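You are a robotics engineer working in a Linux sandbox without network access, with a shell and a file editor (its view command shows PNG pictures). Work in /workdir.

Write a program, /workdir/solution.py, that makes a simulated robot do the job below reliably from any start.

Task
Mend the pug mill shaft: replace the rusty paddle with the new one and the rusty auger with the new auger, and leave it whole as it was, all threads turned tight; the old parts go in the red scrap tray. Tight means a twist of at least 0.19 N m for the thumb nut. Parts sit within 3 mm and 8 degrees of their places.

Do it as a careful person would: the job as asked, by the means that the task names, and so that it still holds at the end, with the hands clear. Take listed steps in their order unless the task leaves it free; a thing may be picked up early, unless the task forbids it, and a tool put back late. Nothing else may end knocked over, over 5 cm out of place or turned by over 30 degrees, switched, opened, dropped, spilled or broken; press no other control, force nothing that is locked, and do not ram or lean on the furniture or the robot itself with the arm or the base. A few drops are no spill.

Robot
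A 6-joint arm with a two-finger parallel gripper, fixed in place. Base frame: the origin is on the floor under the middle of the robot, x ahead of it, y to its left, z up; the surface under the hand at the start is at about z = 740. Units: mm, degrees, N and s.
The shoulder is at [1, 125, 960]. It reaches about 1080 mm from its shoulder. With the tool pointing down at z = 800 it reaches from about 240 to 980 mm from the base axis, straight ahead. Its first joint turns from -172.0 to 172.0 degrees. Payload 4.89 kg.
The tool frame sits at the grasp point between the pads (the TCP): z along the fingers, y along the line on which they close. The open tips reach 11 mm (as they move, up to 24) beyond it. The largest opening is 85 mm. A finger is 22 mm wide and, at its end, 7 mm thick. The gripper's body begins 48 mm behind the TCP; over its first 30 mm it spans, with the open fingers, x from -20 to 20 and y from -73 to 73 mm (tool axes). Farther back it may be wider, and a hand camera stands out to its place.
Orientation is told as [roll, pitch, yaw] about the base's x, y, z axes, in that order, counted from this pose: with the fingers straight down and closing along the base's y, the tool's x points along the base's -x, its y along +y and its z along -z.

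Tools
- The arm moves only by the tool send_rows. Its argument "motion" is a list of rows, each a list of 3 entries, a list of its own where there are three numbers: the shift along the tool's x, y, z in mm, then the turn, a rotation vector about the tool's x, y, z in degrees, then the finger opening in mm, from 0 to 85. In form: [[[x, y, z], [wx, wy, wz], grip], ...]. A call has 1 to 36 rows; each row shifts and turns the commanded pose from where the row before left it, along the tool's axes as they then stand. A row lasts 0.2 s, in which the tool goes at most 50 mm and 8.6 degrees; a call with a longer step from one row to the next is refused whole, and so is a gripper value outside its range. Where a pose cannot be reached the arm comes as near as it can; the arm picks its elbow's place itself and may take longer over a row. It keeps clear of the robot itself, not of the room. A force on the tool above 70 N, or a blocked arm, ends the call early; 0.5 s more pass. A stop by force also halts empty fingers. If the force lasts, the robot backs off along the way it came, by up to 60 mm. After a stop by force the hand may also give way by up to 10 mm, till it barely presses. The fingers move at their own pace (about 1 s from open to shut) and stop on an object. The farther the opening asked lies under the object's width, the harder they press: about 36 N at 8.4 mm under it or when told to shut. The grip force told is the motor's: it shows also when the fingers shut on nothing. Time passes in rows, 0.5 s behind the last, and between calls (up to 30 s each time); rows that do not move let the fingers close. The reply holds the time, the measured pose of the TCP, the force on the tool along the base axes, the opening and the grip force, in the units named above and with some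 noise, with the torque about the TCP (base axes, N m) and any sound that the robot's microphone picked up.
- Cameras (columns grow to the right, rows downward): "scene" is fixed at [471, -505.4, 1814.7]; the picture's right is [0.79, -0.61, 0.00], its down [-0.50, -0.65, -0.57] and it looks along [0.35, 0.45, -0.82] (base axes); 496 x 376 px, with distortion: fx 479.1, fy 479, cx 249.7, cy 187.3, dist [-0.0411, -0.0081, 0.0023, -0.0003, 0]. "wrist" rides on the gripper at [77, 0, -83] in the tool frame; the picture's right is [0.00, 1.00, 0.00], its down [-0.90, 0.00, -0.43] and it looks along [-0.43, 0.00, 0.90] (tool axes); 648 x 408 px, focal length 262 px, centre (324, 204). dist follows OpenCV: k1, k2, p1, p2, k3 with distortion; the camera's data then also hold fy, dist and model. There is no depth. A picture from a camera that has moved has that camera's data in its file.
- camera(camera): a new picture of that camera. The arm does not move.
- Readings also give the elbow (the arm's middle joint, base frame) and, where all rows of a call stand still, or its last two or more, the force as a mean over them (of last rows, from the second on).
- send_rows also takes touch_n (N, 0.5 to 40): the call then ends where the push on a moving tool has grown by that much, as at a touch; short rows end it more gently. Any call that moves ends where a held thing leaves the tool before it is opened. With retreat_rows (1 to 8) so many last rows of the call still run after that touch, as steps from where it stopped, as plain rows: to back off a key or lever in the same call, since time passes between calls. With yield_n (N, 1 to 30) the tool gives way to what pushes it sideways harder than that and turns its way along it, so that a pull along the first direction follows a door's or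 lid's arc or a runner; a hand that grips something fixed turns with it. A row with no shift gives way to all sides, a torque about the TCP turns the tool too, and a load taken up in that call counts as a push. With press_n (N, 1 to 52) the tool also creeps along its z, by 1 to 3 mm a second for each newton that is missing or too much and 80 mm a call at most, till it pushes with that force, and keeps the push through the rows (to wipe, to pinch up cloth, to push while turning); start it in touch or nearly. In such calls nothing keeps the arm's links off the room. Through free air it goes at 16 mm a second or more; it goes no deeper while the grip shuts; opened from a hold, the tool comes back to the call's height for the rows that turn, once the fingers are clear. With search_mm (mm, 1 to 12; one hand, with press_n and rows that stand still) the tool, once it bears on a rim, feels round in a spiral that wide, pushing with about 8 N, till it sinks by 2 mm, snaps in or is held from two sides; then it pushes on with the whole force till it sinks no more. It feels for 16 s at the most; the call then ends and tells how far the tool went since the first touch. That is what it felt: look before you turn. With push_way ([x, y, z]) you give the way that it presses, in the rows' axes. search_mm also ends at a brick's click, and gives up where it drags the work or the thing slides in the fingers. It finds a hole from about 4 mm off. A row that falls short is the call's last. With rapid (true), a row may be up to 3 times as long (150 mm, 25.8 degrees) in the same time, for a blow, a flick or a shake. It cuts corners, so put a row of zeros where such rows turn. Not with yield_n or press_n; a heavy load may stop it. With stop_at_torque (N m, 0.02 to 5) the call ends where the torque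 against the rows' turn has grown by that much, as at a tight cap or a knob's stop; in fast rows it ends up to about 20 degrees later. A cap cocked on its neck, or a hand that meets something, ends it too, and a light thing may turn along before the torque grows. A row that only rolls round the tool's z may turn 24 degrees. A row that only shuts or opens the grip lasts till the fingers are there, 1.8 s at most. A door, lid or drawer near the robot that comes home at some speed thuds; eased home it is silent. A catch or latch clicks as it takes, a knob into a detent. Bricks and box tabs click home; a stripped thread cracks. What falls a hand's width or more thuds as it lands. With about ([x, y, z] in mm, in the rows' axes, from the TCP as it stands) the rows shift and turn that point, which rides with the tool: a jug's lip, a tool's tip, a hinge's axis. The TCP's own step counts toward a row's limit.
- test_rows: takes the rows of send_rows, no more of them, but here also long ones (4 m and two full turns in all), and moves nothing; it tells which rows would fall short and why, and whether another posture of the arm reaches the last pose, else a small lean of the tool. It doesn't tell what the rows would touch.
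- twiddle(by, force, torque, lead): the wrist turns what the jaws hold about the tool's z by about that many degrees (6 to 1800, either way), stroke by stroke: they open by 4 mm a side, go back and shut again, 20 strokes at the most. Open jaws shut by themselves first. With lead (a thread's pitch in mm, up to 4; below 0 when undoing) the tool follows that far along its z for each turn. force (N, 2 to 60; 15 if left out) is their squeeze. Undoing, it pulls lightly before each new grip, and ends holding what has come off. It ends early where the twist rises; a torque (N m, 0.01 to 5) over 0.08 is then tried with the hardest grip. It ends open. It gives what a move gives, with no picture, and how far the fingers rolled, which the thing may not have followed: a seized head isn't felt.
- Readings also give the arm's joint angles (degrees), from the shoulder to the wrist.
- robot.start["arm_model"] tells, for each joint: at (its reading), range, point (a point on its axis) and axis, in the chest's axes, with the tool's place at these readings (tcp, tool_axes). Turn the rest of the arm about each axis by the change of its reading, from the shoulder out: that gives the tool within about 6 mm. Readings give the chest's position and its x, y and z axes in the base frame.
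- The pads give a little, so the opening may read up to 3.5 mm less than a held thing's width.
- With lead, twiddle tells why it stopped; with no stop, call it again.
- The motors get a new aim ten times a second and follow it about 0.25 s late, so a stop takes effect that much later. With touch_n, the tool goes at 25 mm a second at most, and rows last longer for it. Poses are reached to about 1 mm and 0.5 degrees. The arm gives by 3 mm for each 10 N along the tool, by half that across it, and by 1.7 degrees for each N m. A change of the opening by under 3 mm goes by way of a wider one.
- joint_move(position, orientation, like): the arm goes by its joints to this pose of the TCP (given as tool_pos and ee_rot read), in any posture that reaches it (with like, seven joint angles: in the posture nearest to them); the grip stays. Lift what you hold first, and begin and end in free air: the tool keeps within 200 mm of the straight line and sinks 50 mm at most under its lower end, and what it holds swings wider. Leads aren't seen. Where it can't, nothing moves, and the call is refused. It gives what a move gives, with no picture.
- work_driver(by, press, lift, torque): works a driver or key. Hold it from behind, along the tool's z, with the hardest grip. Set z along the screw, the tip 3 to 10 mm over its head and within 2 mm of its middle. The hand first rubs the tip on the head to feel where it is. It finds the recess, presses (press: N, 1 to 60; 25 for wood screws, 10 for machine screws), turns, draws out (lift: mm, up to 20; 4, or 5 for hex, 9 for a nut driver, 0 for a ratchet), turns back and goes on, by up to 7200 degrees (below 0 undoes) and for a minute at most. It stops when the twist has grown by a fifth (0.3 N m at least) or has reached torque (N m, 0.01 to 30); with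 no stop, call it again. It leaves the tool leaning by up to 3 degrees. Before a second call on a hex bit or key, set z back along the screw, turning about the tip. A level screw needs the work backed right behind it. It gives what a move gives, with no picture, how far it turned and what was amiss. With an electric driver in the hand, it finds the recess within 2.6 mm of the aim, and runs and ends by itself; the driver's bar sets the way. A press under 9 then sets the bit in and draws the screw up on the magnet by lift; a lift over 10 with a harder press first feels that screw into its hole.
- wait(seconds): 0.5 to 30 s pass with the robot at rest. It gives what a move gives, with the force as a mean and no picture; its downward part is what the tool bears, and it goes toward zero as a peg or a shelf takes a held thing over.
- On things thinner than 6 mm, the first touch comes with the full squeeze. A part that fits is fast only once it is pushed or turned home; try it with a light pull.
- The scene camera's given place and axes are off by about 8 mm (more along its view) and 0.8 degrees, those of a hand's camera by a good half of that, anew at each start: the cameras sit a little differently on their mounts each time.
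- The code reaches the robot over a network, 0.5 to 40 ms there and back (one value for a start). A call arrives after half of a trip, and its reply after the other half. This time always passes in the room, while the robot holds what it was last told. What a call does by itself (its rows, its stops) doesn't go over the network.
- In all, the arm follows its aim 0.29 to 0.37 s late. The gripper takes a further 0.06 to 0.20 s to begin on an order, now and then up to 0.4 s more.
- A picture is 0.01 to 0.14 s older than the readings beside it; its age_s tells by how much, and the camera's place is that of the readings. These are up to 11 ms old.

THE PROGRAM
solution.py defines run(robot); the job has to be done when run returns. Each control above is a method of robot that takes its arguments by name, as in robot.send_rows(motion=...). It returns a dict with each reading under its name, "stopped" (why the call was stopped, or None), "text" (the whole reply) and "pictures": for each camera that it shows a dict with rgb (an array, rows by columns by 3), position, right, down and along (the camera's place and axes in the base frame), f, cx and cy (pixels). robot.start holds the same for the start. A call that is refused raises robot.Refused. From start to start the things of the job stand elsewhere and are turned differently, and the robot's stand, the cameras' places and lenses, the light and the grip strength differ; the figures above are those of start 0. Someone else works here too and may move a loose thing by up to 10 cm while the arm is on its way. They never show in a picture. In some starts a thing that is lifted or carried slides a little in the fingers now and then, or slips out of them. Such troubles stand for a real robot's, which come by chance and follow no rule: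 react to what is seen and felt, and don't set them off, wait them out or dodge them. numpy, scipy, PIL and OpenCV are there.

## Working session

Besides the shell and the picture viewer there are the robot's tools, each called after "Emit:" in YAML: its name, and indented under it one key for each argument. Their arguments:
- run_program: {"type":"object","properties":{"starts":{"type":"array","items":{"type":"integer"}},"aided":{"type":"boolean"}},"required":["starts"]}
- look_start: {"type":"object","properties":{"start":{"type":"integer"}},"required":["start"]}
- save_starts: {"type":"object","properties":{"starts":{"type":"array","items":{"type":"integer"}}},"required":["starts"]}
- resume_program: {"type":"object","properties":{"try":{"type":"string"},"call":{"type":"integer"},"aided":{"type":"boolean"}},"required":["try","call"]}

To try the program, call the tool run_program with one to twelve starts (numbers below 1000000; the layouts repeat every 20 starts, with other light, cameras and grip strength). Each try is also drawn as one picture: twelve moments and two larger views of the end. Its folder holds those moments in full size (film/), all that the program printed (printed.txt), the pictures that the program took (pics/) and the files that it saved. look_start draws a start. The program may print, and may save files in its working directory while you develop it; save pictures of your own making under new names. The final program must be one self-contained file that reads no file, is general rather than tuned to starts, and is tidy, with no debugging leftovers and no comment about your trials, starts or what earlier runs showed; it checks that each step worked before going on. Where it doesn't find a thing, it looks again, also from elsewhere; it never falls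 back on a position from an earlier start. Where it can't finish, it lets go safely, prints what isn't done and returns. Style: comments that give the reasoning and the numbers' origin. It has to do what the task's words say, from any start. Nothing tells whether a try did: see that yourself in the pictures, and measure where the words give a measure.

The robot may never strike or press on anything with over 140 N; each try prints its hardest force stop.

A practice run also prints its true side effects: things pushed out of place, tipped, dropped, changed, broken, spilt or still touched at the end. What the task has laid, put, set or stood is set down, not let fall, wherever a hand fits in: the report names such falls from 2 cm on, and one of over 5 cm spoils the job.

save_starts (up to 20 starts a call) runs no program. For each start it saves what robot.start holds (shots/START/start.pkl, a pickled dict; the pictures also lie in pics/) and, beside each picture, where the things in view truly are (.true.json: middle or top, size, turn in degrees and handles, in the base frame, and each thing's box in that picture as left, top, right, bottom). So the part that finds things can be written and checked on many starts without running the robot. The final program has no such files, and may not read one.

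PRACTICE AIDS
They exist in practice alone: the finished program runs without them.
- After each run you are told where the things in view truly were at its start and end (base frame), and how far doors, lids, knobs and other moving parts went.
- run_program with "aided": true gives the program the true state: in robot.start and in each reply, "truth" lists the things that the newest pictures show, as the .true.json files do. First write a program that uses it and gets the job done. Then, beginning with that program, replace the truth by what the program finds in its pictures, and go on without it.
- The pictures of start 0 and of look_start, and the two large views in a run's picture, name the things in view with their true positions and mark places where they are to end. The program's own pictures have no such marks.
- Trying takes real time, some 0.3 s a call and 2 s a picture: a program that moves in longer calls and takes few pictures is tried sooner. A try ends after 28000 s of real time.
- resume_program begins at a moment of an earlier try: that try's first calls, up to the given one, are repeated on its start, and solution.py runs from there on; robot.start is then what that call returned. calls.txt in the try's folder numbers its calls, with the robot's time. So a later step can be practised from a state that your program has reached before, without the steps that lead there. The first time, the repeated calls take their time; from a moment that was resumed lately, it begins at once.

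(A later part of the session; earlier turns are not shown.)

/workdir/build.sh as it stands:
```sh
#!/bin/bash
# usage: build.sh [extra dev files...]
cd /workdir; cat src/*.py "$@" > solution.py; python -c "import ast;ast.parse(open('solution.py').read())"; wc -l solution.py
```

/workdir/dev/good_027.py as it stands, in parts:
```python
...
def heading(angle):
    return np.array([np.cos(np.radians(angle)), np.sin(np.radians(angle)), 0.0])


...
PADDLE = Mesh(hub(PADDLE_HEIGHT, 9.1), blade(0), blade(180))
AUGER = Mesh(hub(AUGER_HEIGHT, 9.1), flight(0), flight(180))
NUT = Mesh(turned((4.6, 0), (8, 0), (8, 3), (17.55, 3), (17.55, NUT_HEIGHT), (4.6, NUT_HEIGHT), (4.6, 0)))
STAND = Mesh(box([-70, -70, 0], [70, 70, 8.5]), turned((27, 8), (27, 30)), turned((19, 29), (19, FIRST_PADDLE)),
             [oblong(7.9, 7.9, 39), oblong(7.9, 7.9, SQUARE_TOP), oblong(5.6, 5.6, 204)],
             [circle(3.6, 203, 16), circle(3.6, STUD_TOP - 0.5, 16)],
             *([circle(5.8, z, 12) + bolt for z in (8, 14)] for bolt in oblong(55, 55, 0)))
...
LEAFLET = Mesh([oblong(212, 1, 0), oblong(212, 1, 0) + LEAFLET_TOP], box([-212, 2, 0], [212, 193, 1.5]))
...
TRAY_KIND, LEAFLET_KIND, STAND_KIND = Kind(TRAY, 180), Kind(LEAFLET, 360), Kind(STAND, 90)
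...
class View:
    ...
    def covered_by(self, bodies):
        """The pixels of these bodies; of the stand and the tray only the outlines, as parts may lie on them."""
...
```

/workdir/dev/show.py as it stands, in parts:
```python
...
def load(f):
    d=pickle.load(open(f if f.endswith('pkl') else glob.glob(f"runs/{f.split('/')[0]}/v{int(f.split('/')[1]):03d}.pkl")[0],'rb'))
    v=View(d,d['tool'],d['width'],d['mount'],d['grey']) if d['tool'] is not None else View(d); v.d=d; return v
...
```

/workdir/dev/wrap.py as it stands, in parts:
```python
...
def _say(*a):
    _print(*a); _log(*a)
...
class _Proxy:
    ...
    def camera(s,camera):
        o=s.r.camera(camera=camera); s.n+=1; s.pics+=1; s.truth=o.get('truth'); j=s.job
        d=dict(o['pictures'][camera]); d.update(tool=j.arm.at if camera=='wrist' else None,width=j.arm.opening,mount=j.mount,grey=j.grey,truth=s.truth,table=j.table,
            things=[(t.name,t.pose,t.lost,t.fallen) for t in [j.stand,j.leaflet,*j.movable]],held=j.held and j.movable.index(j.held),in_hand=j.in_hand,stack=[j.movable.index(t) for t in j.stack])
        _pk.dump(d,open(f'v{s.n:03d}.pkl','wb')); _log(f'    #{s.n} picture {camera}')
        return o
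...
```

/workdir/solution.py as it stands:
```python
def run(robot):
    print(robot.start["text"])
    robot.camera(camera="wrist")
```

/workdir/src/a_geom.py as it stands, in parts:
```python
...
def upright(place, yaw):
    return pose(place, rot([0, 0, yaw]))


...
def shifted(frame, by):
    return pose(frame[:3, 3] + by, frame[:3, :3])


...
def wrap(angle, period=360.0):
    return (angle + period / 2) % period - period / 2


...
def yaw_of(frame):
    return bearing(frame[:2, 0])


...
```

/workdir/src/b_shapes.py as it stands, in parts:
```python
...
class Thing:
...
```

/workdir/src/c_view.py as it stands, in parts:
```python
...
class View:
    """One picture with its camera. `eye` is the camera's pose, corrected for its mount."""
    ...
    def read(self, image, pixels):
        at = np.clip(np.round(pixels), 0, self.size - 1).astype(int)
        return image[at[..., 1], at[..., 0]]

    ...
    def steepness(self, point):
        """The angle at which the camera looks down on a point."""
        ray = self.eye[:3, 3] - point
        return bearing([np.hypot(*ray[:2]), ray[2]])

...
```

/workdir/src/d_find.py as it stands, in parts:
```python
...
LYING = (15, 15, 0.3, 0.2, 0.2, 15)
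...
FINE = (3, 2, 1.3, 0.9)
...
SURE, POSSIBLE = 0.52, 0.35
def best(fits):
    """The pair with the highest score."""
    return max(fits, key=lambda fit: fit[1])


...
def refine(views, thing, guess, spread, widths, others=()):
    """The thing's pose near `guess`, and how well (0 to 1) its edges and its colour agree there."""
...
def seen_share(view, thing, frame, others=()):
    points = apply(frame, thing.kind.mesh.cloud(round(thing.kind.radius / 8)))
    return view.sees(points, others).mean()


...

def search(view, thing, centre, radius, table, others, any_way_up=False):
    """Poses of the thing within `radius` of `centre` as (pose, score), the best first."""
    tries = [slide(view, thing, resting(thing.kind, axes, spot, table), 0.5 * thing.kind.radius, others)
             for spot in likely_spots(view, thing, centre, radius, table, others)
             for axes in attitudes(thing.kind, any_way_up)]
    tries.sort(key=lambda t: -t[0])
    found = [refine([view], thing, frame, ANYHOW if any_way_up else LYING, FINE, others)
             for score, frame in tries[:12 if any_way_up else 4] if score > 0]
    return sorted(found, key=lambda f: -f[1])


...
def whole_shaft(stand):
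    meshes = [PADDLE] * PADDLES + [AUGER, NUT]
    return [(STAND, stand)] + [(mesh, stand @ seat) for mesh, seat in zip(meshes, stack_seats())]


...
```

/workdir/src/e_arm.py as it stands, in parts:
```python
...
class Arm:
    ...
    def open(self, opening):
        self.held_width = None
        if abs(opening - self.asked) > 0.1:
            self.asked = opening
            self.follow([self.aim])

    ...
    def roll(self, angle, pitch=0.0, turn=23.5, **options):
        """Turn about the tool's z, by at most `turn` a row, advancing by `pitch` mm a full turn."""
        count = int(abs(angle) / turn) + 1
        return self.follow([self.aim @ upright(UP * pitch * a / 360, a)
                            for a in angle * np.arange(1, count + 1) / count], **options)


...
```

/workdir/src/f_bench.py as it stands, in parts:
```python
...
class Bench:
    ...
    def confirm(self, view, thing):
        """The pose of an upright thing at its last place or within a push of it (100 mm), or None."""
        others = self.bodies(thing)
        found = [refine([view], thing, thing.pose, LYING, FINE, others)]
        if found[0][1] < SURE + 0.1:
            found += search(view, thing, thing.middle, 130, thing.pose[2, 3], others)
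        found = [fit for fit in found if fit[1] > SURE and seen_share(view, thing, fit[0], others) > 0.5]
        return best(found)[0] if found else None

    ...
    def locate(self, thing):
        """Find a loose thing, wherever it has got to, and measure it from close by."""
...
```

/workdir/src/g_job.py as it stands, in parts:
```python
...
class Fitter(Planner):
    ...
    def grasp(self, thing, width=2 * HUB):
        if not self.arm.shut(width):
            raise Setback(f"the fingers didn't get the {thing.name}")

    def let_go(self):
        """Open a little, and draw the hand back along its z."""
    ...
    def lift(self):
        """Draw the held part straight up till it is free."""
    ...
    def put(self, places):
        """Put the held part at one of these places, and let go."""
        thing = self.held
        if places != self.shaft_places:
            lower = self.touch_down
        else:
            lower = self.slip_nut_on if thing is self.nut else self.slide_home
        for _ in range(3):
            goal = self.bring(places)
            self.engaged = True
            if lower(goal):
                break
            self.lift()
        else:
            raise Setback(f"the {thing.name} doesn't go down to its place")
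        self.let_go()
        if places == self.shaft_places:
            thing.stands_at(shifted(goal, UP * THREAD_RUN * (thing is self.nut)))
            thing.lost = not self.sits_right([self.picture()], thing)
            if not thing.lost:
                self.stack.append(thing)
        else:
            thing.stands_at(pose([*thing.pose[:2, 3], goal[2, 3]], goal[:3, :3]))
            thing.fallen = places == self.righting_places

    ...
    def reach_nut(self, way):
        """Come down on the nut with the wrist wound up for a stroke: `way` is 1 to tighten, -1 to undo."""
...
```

View /tmp/m.png

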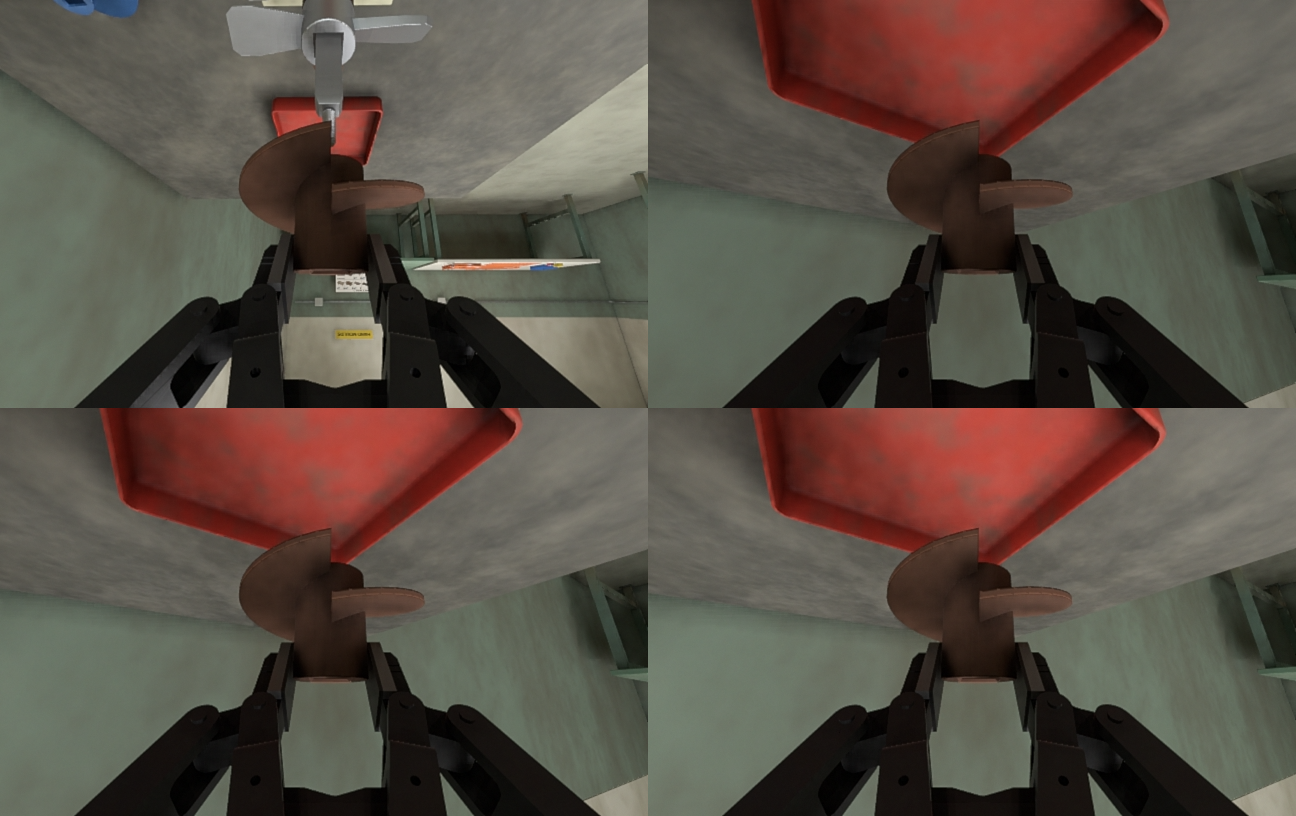

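```bash
cd /workdir; ./build.sh; grep -v '^    #' runs/028_start206/log.txt | grep -i -E "tray:|survey|LOST" | cut -c1-200
cat > dev/t30.py <<'E'
import sys,json,pickle,glob; sys.path.insert(0,'.')
import numpy as np,cv2
exec(open('solution.py').read())
np.set_printoptions(precision=1,suppress=True,linewidth=200)
d=pickle.load(open(sorted(glob.glob('runs/028_start206/v*.pkl'))[10],'rb'))
mount,grey,table=d['mount'],d['grey'],d['table']
def view(n,opening):
    p=json.load(open(f'runs/027_start206/pics/{n}_wrist.json')); p['rgb']=cv2.imread(f'runs/027_start206/pics/{n}_wrist.png')[:,:,::-1]
    v0=View(d,d['tool'],85); rel=inv(v0.told)@d['tool']
    v=View(p); return View(p,v.told@rel,opening,mount,grey)
tray=Thing('t',TRAY_KIND,'red'); true=upright([700,760,table],-90)
stand=[t[1] for t in d['things']][0]
others=whole_shaft(stand)
ims=[]
for n,o in (('003',85),('022',85),('073',36),('077',36),('097',36),('101',36),('108',36),('153',36)):
    v=view(n,o)
    tray.pose=true
    print(n,'steep',round(v.steepness(tray.middle)),'share',round(seen_share(v,tray,true,others),2))
    for f,s in search(v,tray,stand[:3,3],450,table,others): print('   search',f[:3,3]-true[:3,3],round(yaw_of(f)),round(s,2))
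    for off in (0,10,18):
      for y in (0,90):
        f,s=refine([v],tray,shifted(true,[0,off,0])@upright((0,0,0),y),LYING,FINE,others); print('   refine',off,f[:3,3]-true[:3,3],round(yaw_of(f)),round(s,2))
    ims.append(v.rgb[:,:,::-1].astype(np.uint8))
cv2.imwrite('/tmp/m.png',np.vstack([np.hstack(ims[:2]),np.hstack(ims[2:4])]))
E
python dev/t30.py
```

```text
2022 solution.py
[0s #0] survey
  -> survey cpu 6.2 stand [699.7 449.8 740.5] yaw 90.15 mount [-2.1  0.3 -8.1] [-0.2 -0.5  0.2] leaflet [1014.1  137.1  870.7]
     scrap tray: [698.5 759.7 744.5] yaw 92.0 tilt 0.0  ERR [-1.5 -0.3  0.5] yaw 2.0 truetilt None
  -> refresh MOVED 4 scrap tray: [700.9 756.9 744.6] yaw 90.0 tilt 0.3  ERR [ 0.9 -3.1  0.6] yaw -0.0 truetilt None
  -> locate cpu 0.4 scrap tray: [698.1 760.2 744.6] yaw 90.1 tilt 0.4  ERR [-1.9  0.2  0.6] yaw 0.1 truetilt None
003 steep 45 share 0.59
   search [-1.4 16.8 -0. ] 91 0.63
   search [  2.8 -25.5   0. ] 180 0.61
   search [  1.7 -26.    0. ] -1 0.6
   search [-19.   -2.6   0. ] 90 0.5
   refine 0 [-1.  -2.7  0. ] -90 0.9
   refine 0 [ 1.3 -7.6 -0. ] 0 0.68
   refine 10 [-1.  -2.6  0. ] -90 0.9
   refine 10 [ 1.4 -7.5 -0. ] 0 0.68
   refine 18 [-0.9 -2.6 -0. ] -90 0.9
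   refine 18 [ 1.8 -6.3 -0. ] -2 0.64
022 steep 37 share 0.45
   search [-6.  -7.5 -0. ] 0 0.94
   search [-6.3 -7.6  0. ] 0 0.93
   search [-1.3 -2.6 -0. ] 89 0.93
   search [-1.5 -2.7  0. ] 90 0.93
   refine 0 [-1.4 -2.5 -0. ] -91 0.93
   refine 0 [-6.1 -7.4 -0. ] -1 0.93
   refine 10 [-1.4 -2.3 -0. ] -91 0.93
   refine 10 [-6.1 -7.3 -0. ] -1 0.93
   refine 18 [-1.3 -2.3 -0. ] -91 0.92
   refine 18 [-6.  -7.1 -0. ] -1 0.93
073 steep 49 share 0.92
   search [-0.8 -1.9 -0. ] 90 0.82
   search [-0.7 -1.9 -0. ] 90 0.81
   search [ 5.6 -7.   0. ] 0 0.7
   search [ 1.8 -9.7 -0. ] 176 0.41
   refine 0 [-0.9 -1.9 -0. ] -90 0.82
   refine 0 [-3.3 -6.9 -0. ] 0 0.63
   refine 10 [-0.8 -1.9 -0. ] -90 0.82
   refine 10 [-3.4  8.8  0. ] 0 0.46
   refine 18 [-0.7 13.9 -0. ] -90 0.59
   refine 18 [-3.4  8.9  0. ] 0 0.46
077 steep 22 share 0.06
   refine 0 [-3.  -0.6 -0. ] -90 0.84
   refine 0 [2.  0.2 0. ] 0 0.86
   refine 10 [-3.1  5.9 -0. ] -90 0.85
   refine 10 [ 1.8  3.9 -0. ] 0 0.86
   refine 18 [-3.2  9.7 -0. ] -90 0.86
   refine 18 [ 1.6  6.1 -0. ] 1 0.82
097 steep 34 share 0.52
   search [  0.7 -28.7  -0. ] 90 0.43
   search [ -0.5 -30.2  -0. ] 88 0.36
   search [  0.3 -41.   -0. ] 82 0.28
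   search [-10.8 -16.6  -0. ] 100 0.27
   refine 0 [ 0.5 -4.2  0. ] -91 0.45
   refine 0 [ 5.3 -8.7 -0. ] 0 0.42
   refine 10 [ 0.8 -3.9 -0. ] -90 0.48
   refine 10 [ 5.2 -8.2 -0. ] 0 0.42
   refine 18 [ 0.8 -3.7 -0. ] -90 0.47
   refine 18 [ 5.5 24.2 -0. ] 0 0.25
101 steep 50 share 0.63
   search [-14.   13.1  -0. ] 10 0.18
   search [ 7.4 -5.7 -0.1] 84 0.15
   search [ 14.3 -20.2  -0. ] 6 0.09
   search [ 13.3 -16.7   0. ] 95 0.09
   refine 0 [ 0.2  0.2 -0. ] -90 0.72
   refine 0 [-1.2  3.3 -0.1] -3 0.36
   refine 10 [ 0.4  9.8 -0. ] -90 0.29
   refine 10 [ 2.3  4.9 -0. ] 0 0.39
   refine 18 [ 0.4 12.2 -0. ] -90 0.25
   refine 18 [-1.  21.6 -0. ] -4 0.14
108 steep 49 share 0.62
   search [-9.1 12.8 -0. ] 8 0.18
   search [ 13.9 -20.6  -0. ] 6 0.1
   search [ 13.3 -16.6  -0. ] 97 0.08
   search [ 22.5 -16.3   0. ] 96 0.08
   refine 0 [0.2 0.1 0. ] -90 0.74
   refine 0 [-1.6  2.   0. ] -3 0.34
   refine 10 [ 0.5  9.1 -0. ] -90 0.29
   refine 10 [-4.8  4.2  0.1] 0 0.53
   refine 18 [ 0.4 14.   0. ] -90 0.23
   refine 18 [-1.2 17.7 -0. ] -4 0.13
153 steep 49 share 0.64
   search [ 5.  -4.6 -0. ] 84 0.19
   search [-11.3  13.4  -0. ] 9 0.18
   search [20.4 -7.5  0. ] 100 0.18
   search [ 11.7 -19.8  -0. ] 6 0.09
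   refine 0 [ 0.5  1.  -0. ] -90 0.73
   refine 0 [-1.1  2.8 -0. ] -3 0.35
   refine 10 [ 0.9  9.6 -0. ] -90 0.29
   refine 10 [-4.6  4.9  0.1] 0 0.51
   refine 18 [ 0.6 13.6  0. ] -90 0.23
   refine 18 [-0.6 18.6 -0. ] -4 0.14
```

View /tmp/m.png

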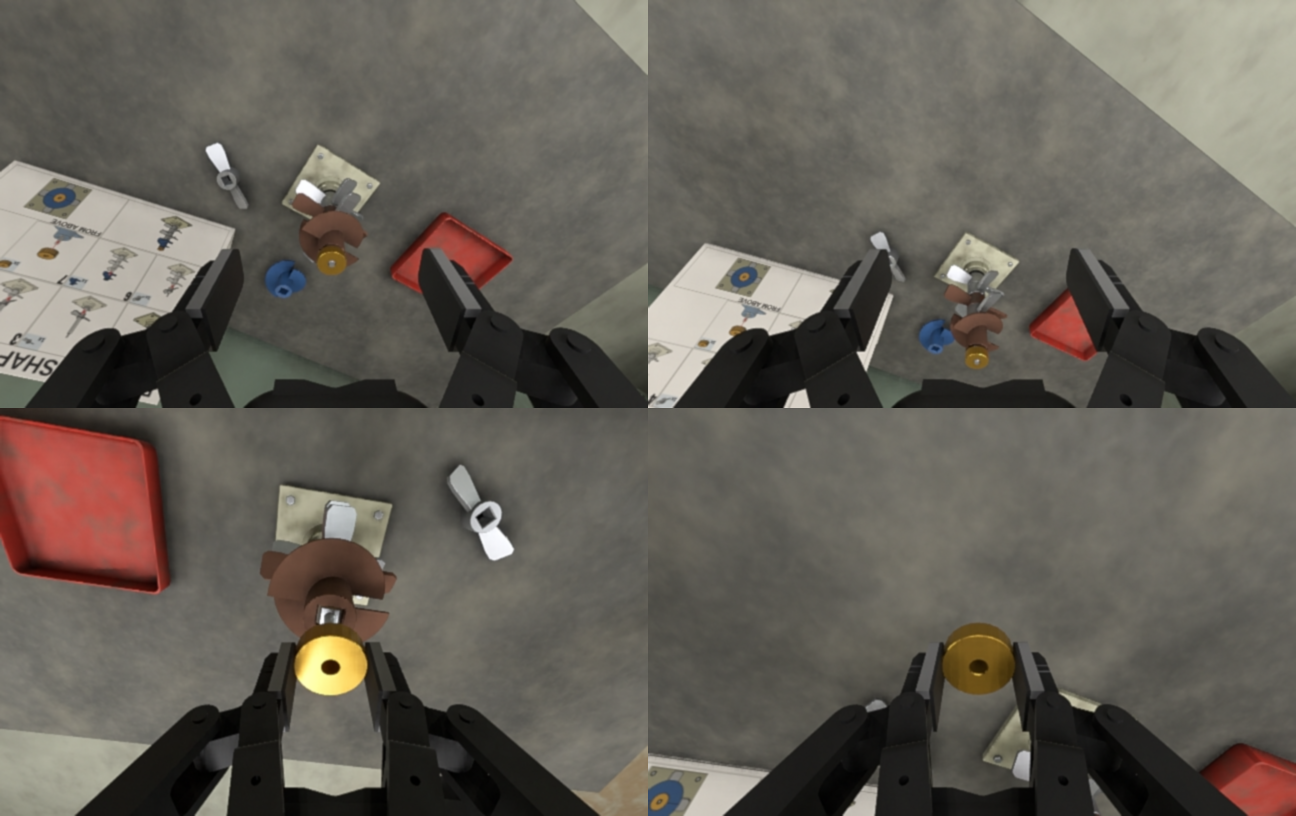

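```bash
cd /workdir; python - <<'E'
p='src/d_find.py'; s=open(p).read()
old='''def search(view, thing, centre, radius, table, others, any_way_up=False):
'''
new='''def refine_upright(view, thing, guess, others):
    """The same as `refine` for a thing that stands on the table.

    The tray's rim and floor give edges side by side, some 15 mm apart, and its length and width differ
    little. A fit may take the one for the other, so it is also begun from beside and across the guess."""
    fit = refine([view], thing, guess, LYING, FINE, others)
    if thing.kind is TRAY_KIND:
        rival = best(refine([view], thing, guess @ upright((x, y, 0), yaw), LYING, FINE, others)
                     for x, y, yaw in itertools.product((-15, 0, 15), (-15, 0, 15), (0, 90)))
        if rival[1] > fit[1] + 0.04:
            return rival
    return fit


def search(view, thing, centre, radius, table, others, any_way_up=False):
'''
assert old in s; s=s.replace(old,new)
old='''             for score, frame in tries[:12 if any_way_up else 4] if score > 0]
'''
new=old+'''    if found and thing.kind is TRAY_KIND:
        found.append(refine_upright(view, thing, best(found)[0], others))
'''
assert old in s; s=s.replace(old,new); open(p,'w').write(s)
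p='src/f_bench.py'; s=open(p).read()
old="found = [refine([view], thing, thing.pose, LYING, FINE, others)]"
assert old in s; s=s.replace(old,"found = [refine_upright(view, thing, thing.pose, others)]"); open(p,'w').write(s)
E
./build.sh
cat > dev/t31.py <<'E'
import sys,json,pickle,glob,time; sys.path.insert(0,'.')
import numpy as np,cv2
exec(open(sys.argv[1]).read())
np.set_printoptions(precision=1,suppress=True,linewidth=200)
KIND={'shaft':STAND,'leaflet':LEAFLET,'thumb nut':NUT,'new paddle':PADDLE,'rusty paddle':PADDLE,'good paddle':PADDLE,'new auger':AUGER,'rusty auger':AUGER}
rng=np.random.default_rng(0); res={'search':[],'true':[],'off':[]}; T=0;N=0
class B(Bench):
    def __init__(s): pass
    def bodies(s,*a,**k): return s.o
for r in sorted(glob.glob('runs/015_*')+glob.glob('runs/026_*')+glob.glob('runs/028_*')+glob.glob('runs/016_*')):
    fs=sorted(glob.glob(r+'/v*.pkl'))
    for i,f in enumerate(fs[:15]):
        d=pickle.load(open(f,'rb'))
        if d['tool'] is None: continue
        ref=pickle.load(open(fs[9],'rb'))
        t=[t for t in d['truth'] or [] if t['name']=='red scrap tray']
        if not t: continue
        true=upright([*t[0]['top'][:2],ref['table']],t[0]['yaw'])
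        v=View(d,d['tool'],d['width'],ref['mount'],ref['grey'])
        th=d['things']; held=None if d['held'] is None else d['held']+2
        if held: v.free&=~v.covered_by([(KIND[th[held][0]],d['tool']@d['in_hand'])])
        o=[(KIND[n],P) for k,(n,P,l,_) in enumerate(th) if P is not None and not l and n in KIND and k!=held]
        if i<6: o=whole_shaft(ref['things'][0][1])
        tray=Thing('t',TRAY_KIND,'red'); tray.pose=true; b=B(); b.o=o
        sh=seen_share(v,tray,true,o)
        if sh<0.25 or v.steepness(tray.middle)<25: continue
        def err(P): return np.nan if P is None else np.hypot(*(P-true)[:2,3])
        if i in (0,5):
            q=search(v,tray,ref['things'][0][1][:3,3],450,ref['table'],o)
            e=err(q[0][0] if q and q[0][1]>SURE+.05 else None); res['search'].append(e)
            if e>9: print('search',f,round(e),round(sh,2),round(q[0][1],2))
        c=time.process_time(); e=err(b.confirm(v,tray)); T+=time.process_time()-c; N+=1; res['true'].append(e)
        if e>9: print('true',f,round(e),round(sh,2))
        tray.pose=true@upright(heading(90*rng.integers(4))*rng.uniform(10,24),90*rng.integers(2))
        e=err(b.confirm(v,tray)); res['off'].append(e)
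        if e>9: print('off',f,round(e),round(sh,2))
for k,e in res.items():
    e=np.array(e); print(k,len(e),'none',np.isnan(e).sum(),'>5:',(e>5).sum(),'>9:',(e>9).sum(),'median',np.nanmedian(e).round(1))
print('cpu per confirm',T/N)
E
export OMP_NUM_THREADS=1 OPENBLAS_NUM_THREADS=1; (timeout 560 python dev/t31.py dev/good_027.py > /tmp/a.txt 2>&1 &  timeout 560 python dev/t31.py solution.py > /tmp/b.txt 2>&1; wait); echo OLD; tail -25 /tmp/a.txt; echo NEW; tail -25 /tmp/b.txt
```

```text
2038 solution.py
OLD
off runs/016_start50/v083.pkl 18 0.68
search runs/016_start53/v018.pkl 10 0.41 0.92
off runs/016_start55/v059.pkl 10 0.57
off runs/016_start55/v076.pkl 15 0.71
off runs/016_start55/v115.pkl 14 0.67
off runs/016_start56/v015.pkl 15 0.64
off runs/016_start56/v081.pkl 15 0.65
off runs/026_start60/v015.pkl 18 0.69
off runs/026_start60/v108.pkl 19 0.76
off runs/026_start65/v078.pkl 17 0.64
off runs/026_start66/v018.pkl 10 0.68
off runs/026_start66/v078.pkl 14 0.63
off runs/026_start68/v077.pkl 15 0.72
off runs/026_start68/v101.pkl 15 0.83
off runs/026_start70/v012.pkl 9 1.0
off runs/026_start70/v080.pkl 17 0.65
off runs/026_start71/v003.pkl 24 0.63
search runs/026_start71/v018.pkl 21 0.26 0.57
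search runs/028_start206/v003.pkl 17 0.58 0.63
search runs/028_start206/v018.pkl 10 0.45 0.94
off runs/028_start206/v054.pkl 15 0.92
search 58 none 5 >5: 9 >9: 7 median 2.4
true 249 none 53 >5: 1 >9: 0 median 2.0
off 249 none 55 >5: 79 >9: 39 median 2.9
cpu per confirm 0.024731999771084517
NEW
search runs/015_start46/v018.pkl 9 0.29 0.93
search runs/016_start53/v018.pkl 10 0.41 0.92
search runs/028_start206/v018.pkl 10 0.45 0.94
search 58 none 0 >5: 3 >9: 3 median 2.5
true 249 none 53 >5: 1 >9: 0 median 2.0
off 249 none 53 >5: 6 >9: 0 median 2.2
cpu per confirm 0.3408265798634535
```

```bash
cd /workdir; python - <<'E'
p='src/g_job.py'; s=open(p).read()
old='''            if lower(goal):
                break
            self.lift()
'''
new=old+'''            if places == self.tray_places:  # the part may have met the rim
                self.locate(self.tray)
'''
assert old in s; open(p,'w').write(s.replace(old,new))
E
./build.sh
cat > dev/t32.py <<'E'
import glob,re,pickle,sys
for r in sorted(sum((glob.glob('runs/'+a+'_*') for a in sys.argv[1:]),[])):
    L=open(r+'/log.txt').read().split('\n')
    try: i=max(k for k,l in enumerate(L) if l.endswith('] nip_up'))
    except ValueError: print(r,'none'); continue
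    M=[]
    for l in L[i+1:]:
        if 'nip_up' in l: break
        M.append(float(re.search(r'M \[.*?, .*?, (.*?)\]',l).group(1)))
    n=int(re.search(r'#(\d+)',[l for l in L if l.endswith('] tighten')][-1]).group(1))
    def nut(f): return [t for t in pickle.load(open(f,'rb'))['truth'] if t['name']=='thumb nut']
    fs=sorted(glob.glob(r+'/v*.pkl')); a=nut(fs[0])[0]; b=nut([f for f in fs if int(f[-7:-4])<=n][-1])[0]; c=nut([f for f in fs if int(f[-7:-4])>n][0])[0]
    w=lambda x:round((x+180)%360-180)
    print(r[5:],'end-start',w(c['yaw']-a['yaw']),'end-placed',w(c['yaw']-b['yaw']),'z',a['centre'][2],b['centre'][2],c['centre'][2],M[-4:])
E
python dev/t32.py 015 026 028
```

```text
2040 solution.py
015_start37 end-start 9 end-placed 3 z 955.0 963.0 955.0 [0.28, 0.26, 0.32, 0.33]
015_start38 end-start -36 end-placed -2 z 955.0 963.0 955.0 [0.6, 0.48]
015_start39 end-start -18 end-placed 6 z 955.0 963.0 955.0 [0.18, 0.06, 0.31, 0.32]
015_start40 end-start -57 end-placed -8 z 955.0 963.0 955.0 [0.2, 0.26, 0.31, 0.34]
015_start41 end-start -5 end-placed 7 z 955.0 963.0 955.0 [0.19, 0.23, 0.29, 0.36]
015_start42 end-start -63 end-placed 5 z 955.0 963.0 955.0 [0.23, 0.27, 0.33, 0.36]
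015_start43 end-start -7 end-placed 4 z 955.0 963.0 955.0 [0.25, 0.27, 0.31, 0.33]
015_start44 end-start -35 end-placed 4 z 955.0 963.0 955.0 [0.32, 0.36]
015_start46 end-start -24 end-placed 2 z 955.0 963.0 955.0 [0.17, 0.03, 0.32, 0.34]
015_start54 end-start 12 end-placed 5 z 955.0 963.0 955.0 [0.04, 0.23, 0.28, 0.36]
026_start59 end-start 14 end-placed 2 z 955.0 963.0 955.0 [0.28, 0.31, 0.3, 0.37]
026_start60 end-start -20 end-placed 4 z 955.0 963.0 955.0 [0.23, 0.28, 0.33, 0.33]
026_start61 end-start -9 end-placed -1 z 955.0 963.0 955.0 [0.35, 0.5]
026_start63 end-start -59 end-placed 3 z 955.0 963.0 955.0 [0.22, 0.29, 0.31, 0.34]
026_start64 end-start 21 end-placed -1 z 955.0 963.0 955.0 [0.35, 0.35]
026_start65 end-start -34 end-placed -11 z 955.0 963.0 955.0 [0.01, 0.03, -0.01, 0.72]
026_start66 end-start -15 end-placed 8 z 955.0 963.0 955.0 [0.23, 0.26, 0.29, 0.33]
026_start68 end-start 159 end-placed 3 z 955.0 963.0 955.0 [0.23, 0.27, 0.32, 0.37]
026_start70 end-start -18 end-placed 3 z 955.0 963.0 955.0 [0.23, 0.29, 0.3, 0.36]
026_start71 end-start -9 end-placed 4 z 955.0 963.0 955.0 [0.23, 0.26, 0.31, 0.34]
028_start206 end-start -25 end-placed 2 z 955.0 963.0 955.0 [0.29, 0.25, 0.32, 0.31]
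```

View /workdir/runs/027_start209/film.png

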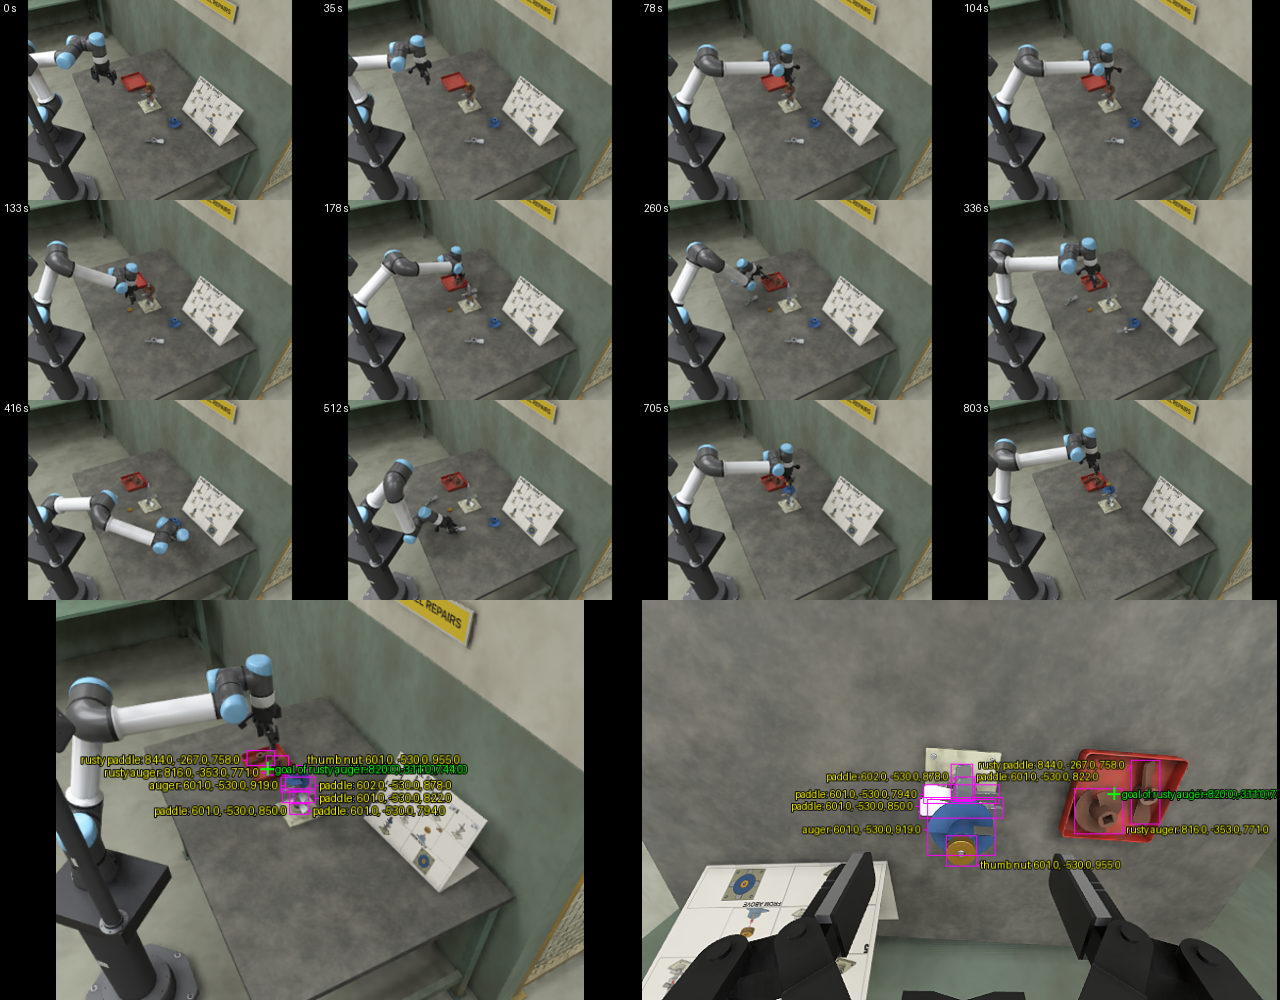

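```bash
cd /workdir; for r in 026_start65 015_start38 015_start39 015_start46; do echo == $r; n=$(grep -n -- '-> nip_up' runs/$r/log.txt | tail -1 | cut -d: -f1); m=$(grep -n '] nip_up' runs/$r/log.txt | tail -1 | cut -d: -f1); sed -n "$((m-6)),$((n+2))p" runs/$r/log.txt | cut -c1-230; done; grep -h -o -i -E "sound[^]]*|crack[^]]*" runs/0[12]*/log.txt | sort | uniq -c | sort -rn | head
```

```text
== 026_start65
    #419 t804.6 rows1  [600.4, -529.1, 975.4] [-0.2, 0.3, 109.7] F [0.27, 0.25, 0.18] M [0.02, 0.01, 0.02] w 35.2 39.9 q6 -164.3  
    #420 t808.1 rows14 {'stop_at_torque': 0.14} [600.0, -529.5, 974.2] [0.1, 0.1, 141.2] F [-0.1, 0.2, 2.8] M [0.03, 0.0, 0.04] w 34.8 40.1 q6 164.1  
    #421 t809.1 rows1  [600.0, -529.2, 973.6] [0.1, 0.1, 141.0] F [0.02, -0.05, 0.78] M [0.04, 0.01, -0.02] w 46.3 0.1 q6 164.3  
    #422 t812.5 rows14  [600.0, -528.8, 973.5] [-0.2, 0.1, 109.5] F [-0.5, 0.1, -0.1] M [0.03, 0.01, 0.0] w 46.3 0.0 q6 -164.1  
    #423 t813.7 rows1  [600.4, -528.7, 973.6] [-0.3, 0.1, 109.5] F [0.94, 0.18, 0.24] M [-0.01, -0.07, 0.0] w 35.0 39.8 q6 -164.2  
    #424 t819.1 rows36 {'stop_at_torque': 0.14} [601.3, -531.2, 973.3] [0.0, -0.4, -71.1] F [1.8, 0.7, 0.5] M [0.01, -0.05, -0.23] w 34.7 39.4 q6 16.5 stopped in row 25: the torque grew by the amount asked; the commanded pose is n
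[819s #424] nip_up
    #425 t820.0 rows1  [601.2, -531.2, 973.3] [0.1, -0.4, -73.3] F [-0.7, -0.1, 0.4] M [0.02, -0.04, 0.26] w 34.7 40.2 q6 18.7  
    #426 t820.8 rows1  [601.2, -531.3, 973.3] [0.1, -0.4, -76.3] F [0.9, 0.2, 0.4] M [0.0, 0.02, 0.3] w 34.7 39.6 q6 21.6  
    #427 t821.6 rows1  [601.1, -531.3, 973.2] [0.1, -0.4, -79.7] F [-1.2, 0.6, -0.1] M [-0.05, -0.16, 0.05] w 34.7 39.2 q6 25.0  
    #428 t822.4 rows1  [601.0, -531.3, 973.2] [0.1, -0.4, -82.6] F [0.3, -1.3, -0.1] M [-0.03, 0.14, 0.03] w 34.7 39.9 q6 28.0  
    #429 t823.2 rows1  [601.0, -531.3, 973.2] [0.0, -0.4, -85.7] F [-0.7, 0.4, 1.4] M [0.02, 0.01, 0.01] w 34.7 40.0 q6 31.1  
    #430 t824.0 rows1  [600.9, -531.3, 973.2] [0.0, -0.4, -88.9] F [0.1, 1.2, 1.0] M [0.12, 0.0, 0.01] w 34.7 40.0 q6 34.3  
    #431 t824.8 rows1  [600.9, -531.3, 973.2] [0.0, -0.4, -91.5] F [-0.6, 1.0, 0.7] M [0.01, -0.06, 0.03] w 34.7 39.3 q6 36.9  
    #432 t825.6 rows1  [600.8, -531.3, 973.2] [0.0, -0.4, -94.7] F [-0.7, 1.6, 1.6] M [0.06, 0.07, -0.01] w 34.7 39.4 q6 40.1  
    #433 t826.4 rows1  [600.8, -531.2, 973.2] [0.0, -0.4, -96.3] F [-0.1, -0.1, -0.5] M [0.04, -0.04, 0.72] w 34.7 39.9 q6 41.8  
  -> nip_up cpu 0.0 True
[826s #433] let_go
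    #434 t827.6 rows1  [600.8, -531.3, 973.2] [0.0, -0.4, -97.9] F [-0.14, -0.22, -0.03] M [-0.03, 0.02, 0.02] w 43.2 0.0 q6 43.3  
== 015_start38
    #272 t547.4 rows1  [649.7, 200.1, 975.9] [0.1, 0.0, 170.0] F [0.15, 0.24, 0.06] M [0.01, -0.03, 0.03] w 35.2 40.6 q6 -163.7  
    #273 t550.9 rows14 {'stop_at_torque': 0.14} [649.8, 200.0, 974.8] [0.1, 0.1, -157.4] F [-0.8, 0.2, 0.1] M [-0.19, -0.03, 0.03] w 35.2 39.8 q6 163.7  
    #274 t552.1 rows1  [649.8, 199.9, 974.7] [0.1, 0.1, -157.5] F [-0.12, 0.0, 0.04] M [0.01, -0.02, 0.01] w 46.3 0.1 q6 163.9  
    #275 t555.6 rows14  [649.8, 200.1, 974.6] [-0.1, -0.2, 170.2] F [-0.1, 0.4, 0.0] M [-0.01, -0.01, 0.0] w 46.3 0.1 q6 -163.9  
    #276 t557.0 rows1  [649.7, 200.0, 974.6] [-0.1, -0.2, 170.2] F [-0.11, -0.12, -0.03] M [0.06, -0.11, 0.03] w 35.8 40.1 q6 -164.0  
    #277 t563.3 rows36 {'stop_at_torque': 0.14} [649.9, 200.1, 973.9] [-0.1, 0.0, -28.0] F [0.2, -1.1, 0.5] M [-0.01, -0.01, -0.22] w 35.8 39.4 q6 34.4 stopped in row 27: the torque grew by the amount asked; the commanded pose is 
[563s #277] nip_up
    #278 t564.2 rows1  [649.9, 200.2, 973.9] [-0.1, -0.1, -28.8] F [-0.4, 0.5, -0.6] M [-0.01, 0.01, 0.6] w 35.8 39.9 q6 35.1  
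    #279 t565.1 rows1  [650.6, 199.6, 973.8] [0.0, 0.0, -32.3] F [-0.3, 0.4, 0.1] M [0.01, -0.02, 0.48] w 35.9 39.6 q6 38.6  
  -> nip_up cpu 0.0 True
[565s #279] let_go
    #280 t566.2 rows1  [650.6, 199.6, 973.8] [0.0, 0.0, -32.8] F [-0.07, -0.23, 0.13] M [0.02, 0.0, 0.03] w 44.0 0.1 q6 39.1  
== 015_start39
    #286 t567.5 rows1  [650.1, 99.9, 974.6] [0.1, 0.1, 161.0] F [-0.45, -1.31, 0.32] M [-0.02, 0.0, -0.02] w 36.0 44.3 q6 -164.2  
    #287 t571.0 rows14 {'stop_at_torque': 0.14} [650.0, 100.1, 973.6] [0.1, 0.1, -167.2] F [-0.2, -1.1, 0.2] M [-0.02, 0.02, 0.04] w 36.0 43.9 q6 163.9  
    #288 t572.1 rows1  [649.9, 100.1, 973.5] [0.1, 0.1, -167.2] F [0.26, -0.3, 0.29] M [0.02, 0.01, 0.0] w 46.0 0.0 q6 163.9  
    #289 t575.6 rows14  [651.1, 99.9, 972.6] [0.0, 0.0, 160.5] F [-0.4, 0.1, 0.3] M [-0.03, 0.02, 0.01] w 46.0 0.1 q6 -163.8  
    #290 t576.8 rows1  [651.1, 99.6, 972.8] [0.1, 0.0, 160.5] F [-0.17, -1.01, 0.06] M [-0.04, 0.02, 0.01] w 35.4 43.5 q6 -163.8  
    #291 t582.1 rows36 {'stop_at_torque': 0.14} [649.2, 100.3, 972.2] [-0.1, 0.1, -14.8] F [0.7, -1.1, -1.2] M [-0.02, -0.02, -0.2] w 35.4 43.8 q6 11.5 stopped in row 24: the torque grew by the amount asked; the commanded pose is 
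[582s #291] nip_up
    #292 t583.0 rows1  [649.2, 100.3, 972.2] [-0.1, 0.1, -16.8] F [0.7, -1.1, -0.8] M [-0.05, 0.04, 0.22] w 35.4 43.8 q6 13.5  
    #293 t583.9 rows1  [649.3, 100.3, 972.2] [-0.1, 0.1, -19.7] F [-0.2, 0.7, -0.7] M [-0.01, -0.01, 0.3] w 35.4 43.7 q6 16.4  
    #294 t584.7 rows1  [648.7, 100.6, 972.2] [-0.1, 0.1, -23.1] F [2.0, -1.9, 0.0] M [0.02, -0.03, 0.18] w 35.4 43.0 q6 19.9  
    #295 t585.6 rows1  [648.5, 100.7, 972.1] [-0.1, 0.1, -25.9] F [-0.2, -0.1, -0.6] M [0.02, -0.02, 0.06] w 35.0 44.1 q6 22.7  
    #296 t586.5 rows1  [648.5, 100.7, 972.1] [-0.1, 0.1, -28.7] F [-0.2, 0.0, -0.2] M [0.01, -0.01, 0.31] w 34.8 44.4 q6 25.4  
    #297 t587.4 rows1  [648.7, 100.7, 972.1] [-0.1, 0.1, -31.6] F [-2.2, 2.5, -0.5] M [0.03, 0.0, 0.32] w 34.8 43.5 q6 28.3  
  -> nip_up cpu 0.0 True
[587s #297] let_go
    #298 t588.5 rows1  [648.8, 100.6, 972.2] [-0.1, 0.1, -32.3] F [-0.44, 0.35, -0.09] M [-0.03, -0.03, 0.0] w 43.4 0.1 q6 29.1  
== 015_start46
    #260 t508.5 rows1  [699.7, 450.0, 977.4] [0.2, 0.0, -170.3] F [-0.37, -2.18, 0.42] M [-0.04, -0.03, 0.01] w 35.6 43.5 q6 -164.4  
    #261 t511.9 rows14 {'stop_at_torque': 0.14} [700.0, 449.9, 976.3] [0.2, -0.1, -139.3] F [0.2, -3.8, 2.3] M [-0.01, 0.03, 0.06] w 35.6 42.6 q6 164.6  
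    #262 t513.4 rows1  [700.0, 449.8, 976.3] [0.1, -0.1, -139.5] F [0.21, 0.12, -0.14] M [0.03, -0.01, 0.0] w 46.0 0.0 q6 164.7  
    #263 t516.8 rows14  [699.4, 450.7, 975.6] [0.1, 0.0, -170.2] F [0.5, 0.4, 0.4] M [0.02, -0.01, -0.01] w 46.0 0.0 q6 -164.5  
    #264 t518.2 rows1  [699.9, 450.0, 975.9] [0.2, 0.0, -170.3] F [-0.03, -1.9, 0.38] M [-0.09, 0.03, 0.0] w 36.3 43.1 q6 -164.4  
    #265 t523.5 rows36 {'stop_at_torque': 0.14} [700.1, 450.0, 975.1] [0.0, -0.1, 14.8] F [0.2, -0.4, -0.4] M [-0.01, 0.01, -0.2] w 36.3 42.9 q6 10.4 stopped in row 24: the torque grew by the amount asked; the commanded pose is no
[524s #265] nip_up
    #266 t524.4 rows1  [700.1, 450.0, 975.0] [0.0, -0.1, 12.5] F [0.4, -0.3, -0.1] M [0.01, 0.04, 0.24] w 36.3 42.5 q6 12.7  
    #267 t525.2 rows1  [700.1, 450.0, 975.0] [0.0, -0.1, 9.5] F [0.2, -1.0, 0.6] M [-0.03, -0.04, 0.27] w 36.3 43.0 q6 15.7  
    #268 t526.0 rows1  [700.1, 450.0, 975.0] [0.0, -0.1, 6.6] F [0.9, 0.1, 0.2] M [0.0, -0.01, 0.31] w 36.3 42.9 q6 18.7  
    #269 t526.9 rows1  [700.1, 450.0, 975.0] [0.0, -0.1, 3.7] F [0.1, 0.5, 0.1] M [0.03, 0.0, 0.26] w 35.5 42.7 q6 21.6  
    #270 t527.7 rows1  [700.1, 450.0, 975.0] [0.0, -0.1, 0.5] F [1.2, 0.6, 0.3] M [0.02, -0.01, 0.17] w 35.5 42.7 q6 24.7  
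    #271 t528.5 rows1  [700.0, 450.0, 975.0] [0.0, -0.1, -2.9] F [0.1, -0.4, 0.6] M [0.0, -0.01, 0.03] w 35.1 42.8 q6 28.1  
    #272 t529.4 rows1  [700.0, 450.0, 975.1] [0.0, -0.1, -5.3] F [0.1, -0.3, 0.6] M [0.02, -0.01, 0.32] w 34.9 42.5 q6 30.6  
    #273 t530.2 rows1  [699.9, 450.0, 975.0] [0.0, -0.1, -8.4] F [0.5, -1.2, -0.9] M [0.02, 0.01, 0.34] w 34.9 43.1 q6 33.7  
  -> nip_up cpu 0.0 True
[530s #273] let_go
    #274 t531.9 rows1  [699.9, 450.0, 975.0] [0.0, -0.1, -8.9] F [-0.03, -0.31, -0.03] M [-0.03, 0.0, 0.01] w 44.2 0.0 q6 34.2  
```

```bash
cd /workdir; cat runs/0[012]*/log.txt | grep -o "\['.*" | sed 's/[0-9.]\+/N/g' | cut -c1-110 | sort | uniq -c | sort -rn | head -12
cat > dev/probe.py <<'E'

# dev only: after the job, measure at what twist the nut really moves on, and what it takes to undo it
_work=Job.work
def _probe(j):
    _work(j)
    arm=j.arm
    def yaw():
        j.robot.camera(camera='wrist')
        return [t for t in j.robot.truth if t['name']=='thumb nut'][0]['yaw']
    j.reach_nut(0.5); y0=yaw(); j.grasp(j.nut); out=[]
    for k in range(10):
        arm.roll(0.7); t=-arm.moment@arm.at[:3,2]; out.append(f'{t:.2f}/{wrap(yaw()-y0):.0f}')
        if t>0.36: break
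    _say('PROBE on:',*out); out=[]
    for k in range(10):
        arm.roll(-1.5); t=-arm.moment@arm.at[:3,2]; out.append(f'{t:.2f}/{wrap(yaw()-y0):.0f}')
    _say('PROBE off:',*out)
    j.let_go()
Job.work=_probe
E
./build.sh dev/wrap.py dev/probe.py
```

```text
     61 ['stopped in row N: the torque grew by the amount asked; the commanded pose is now the measured one']
     54 ['heard: thud']
     20 ['stopped in row N: the held thing left the tool; the commanded pose is now the measured one']
     18 ['the tool went since the first touch: [N, N, -N]', 'stopped in row N: it sank and bears again, or is held fro
     12 ['heard: thud', 'stopped in row N: the held thing left the tool; the commanded pose is now the measured one']
      9 ['the tool went since the first touch: [N, -N, -N]', 'stopped in row N: it sank and bears again, or is held fr
      3 ['the tool went since the first touch: [N, -N, -N]']
      2 ['the tool went since the first touch: [N, -N, N]', 'stopped in row N: it sank and bears again, or is held fro
      2 ['the tool went since the first touch: [-N, N, -N]']
      2 ['the tool went since the first touch: [-N, N, -N]', 'stopped in row N: it sank and bears again, or is held fr
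      2 ['the tool went since the first touch: [-N, -N, -N]', 'stopped in row N: it sank and bears again, or is held f
      2 ['heard: thud, thud']
2145 solution.py
```

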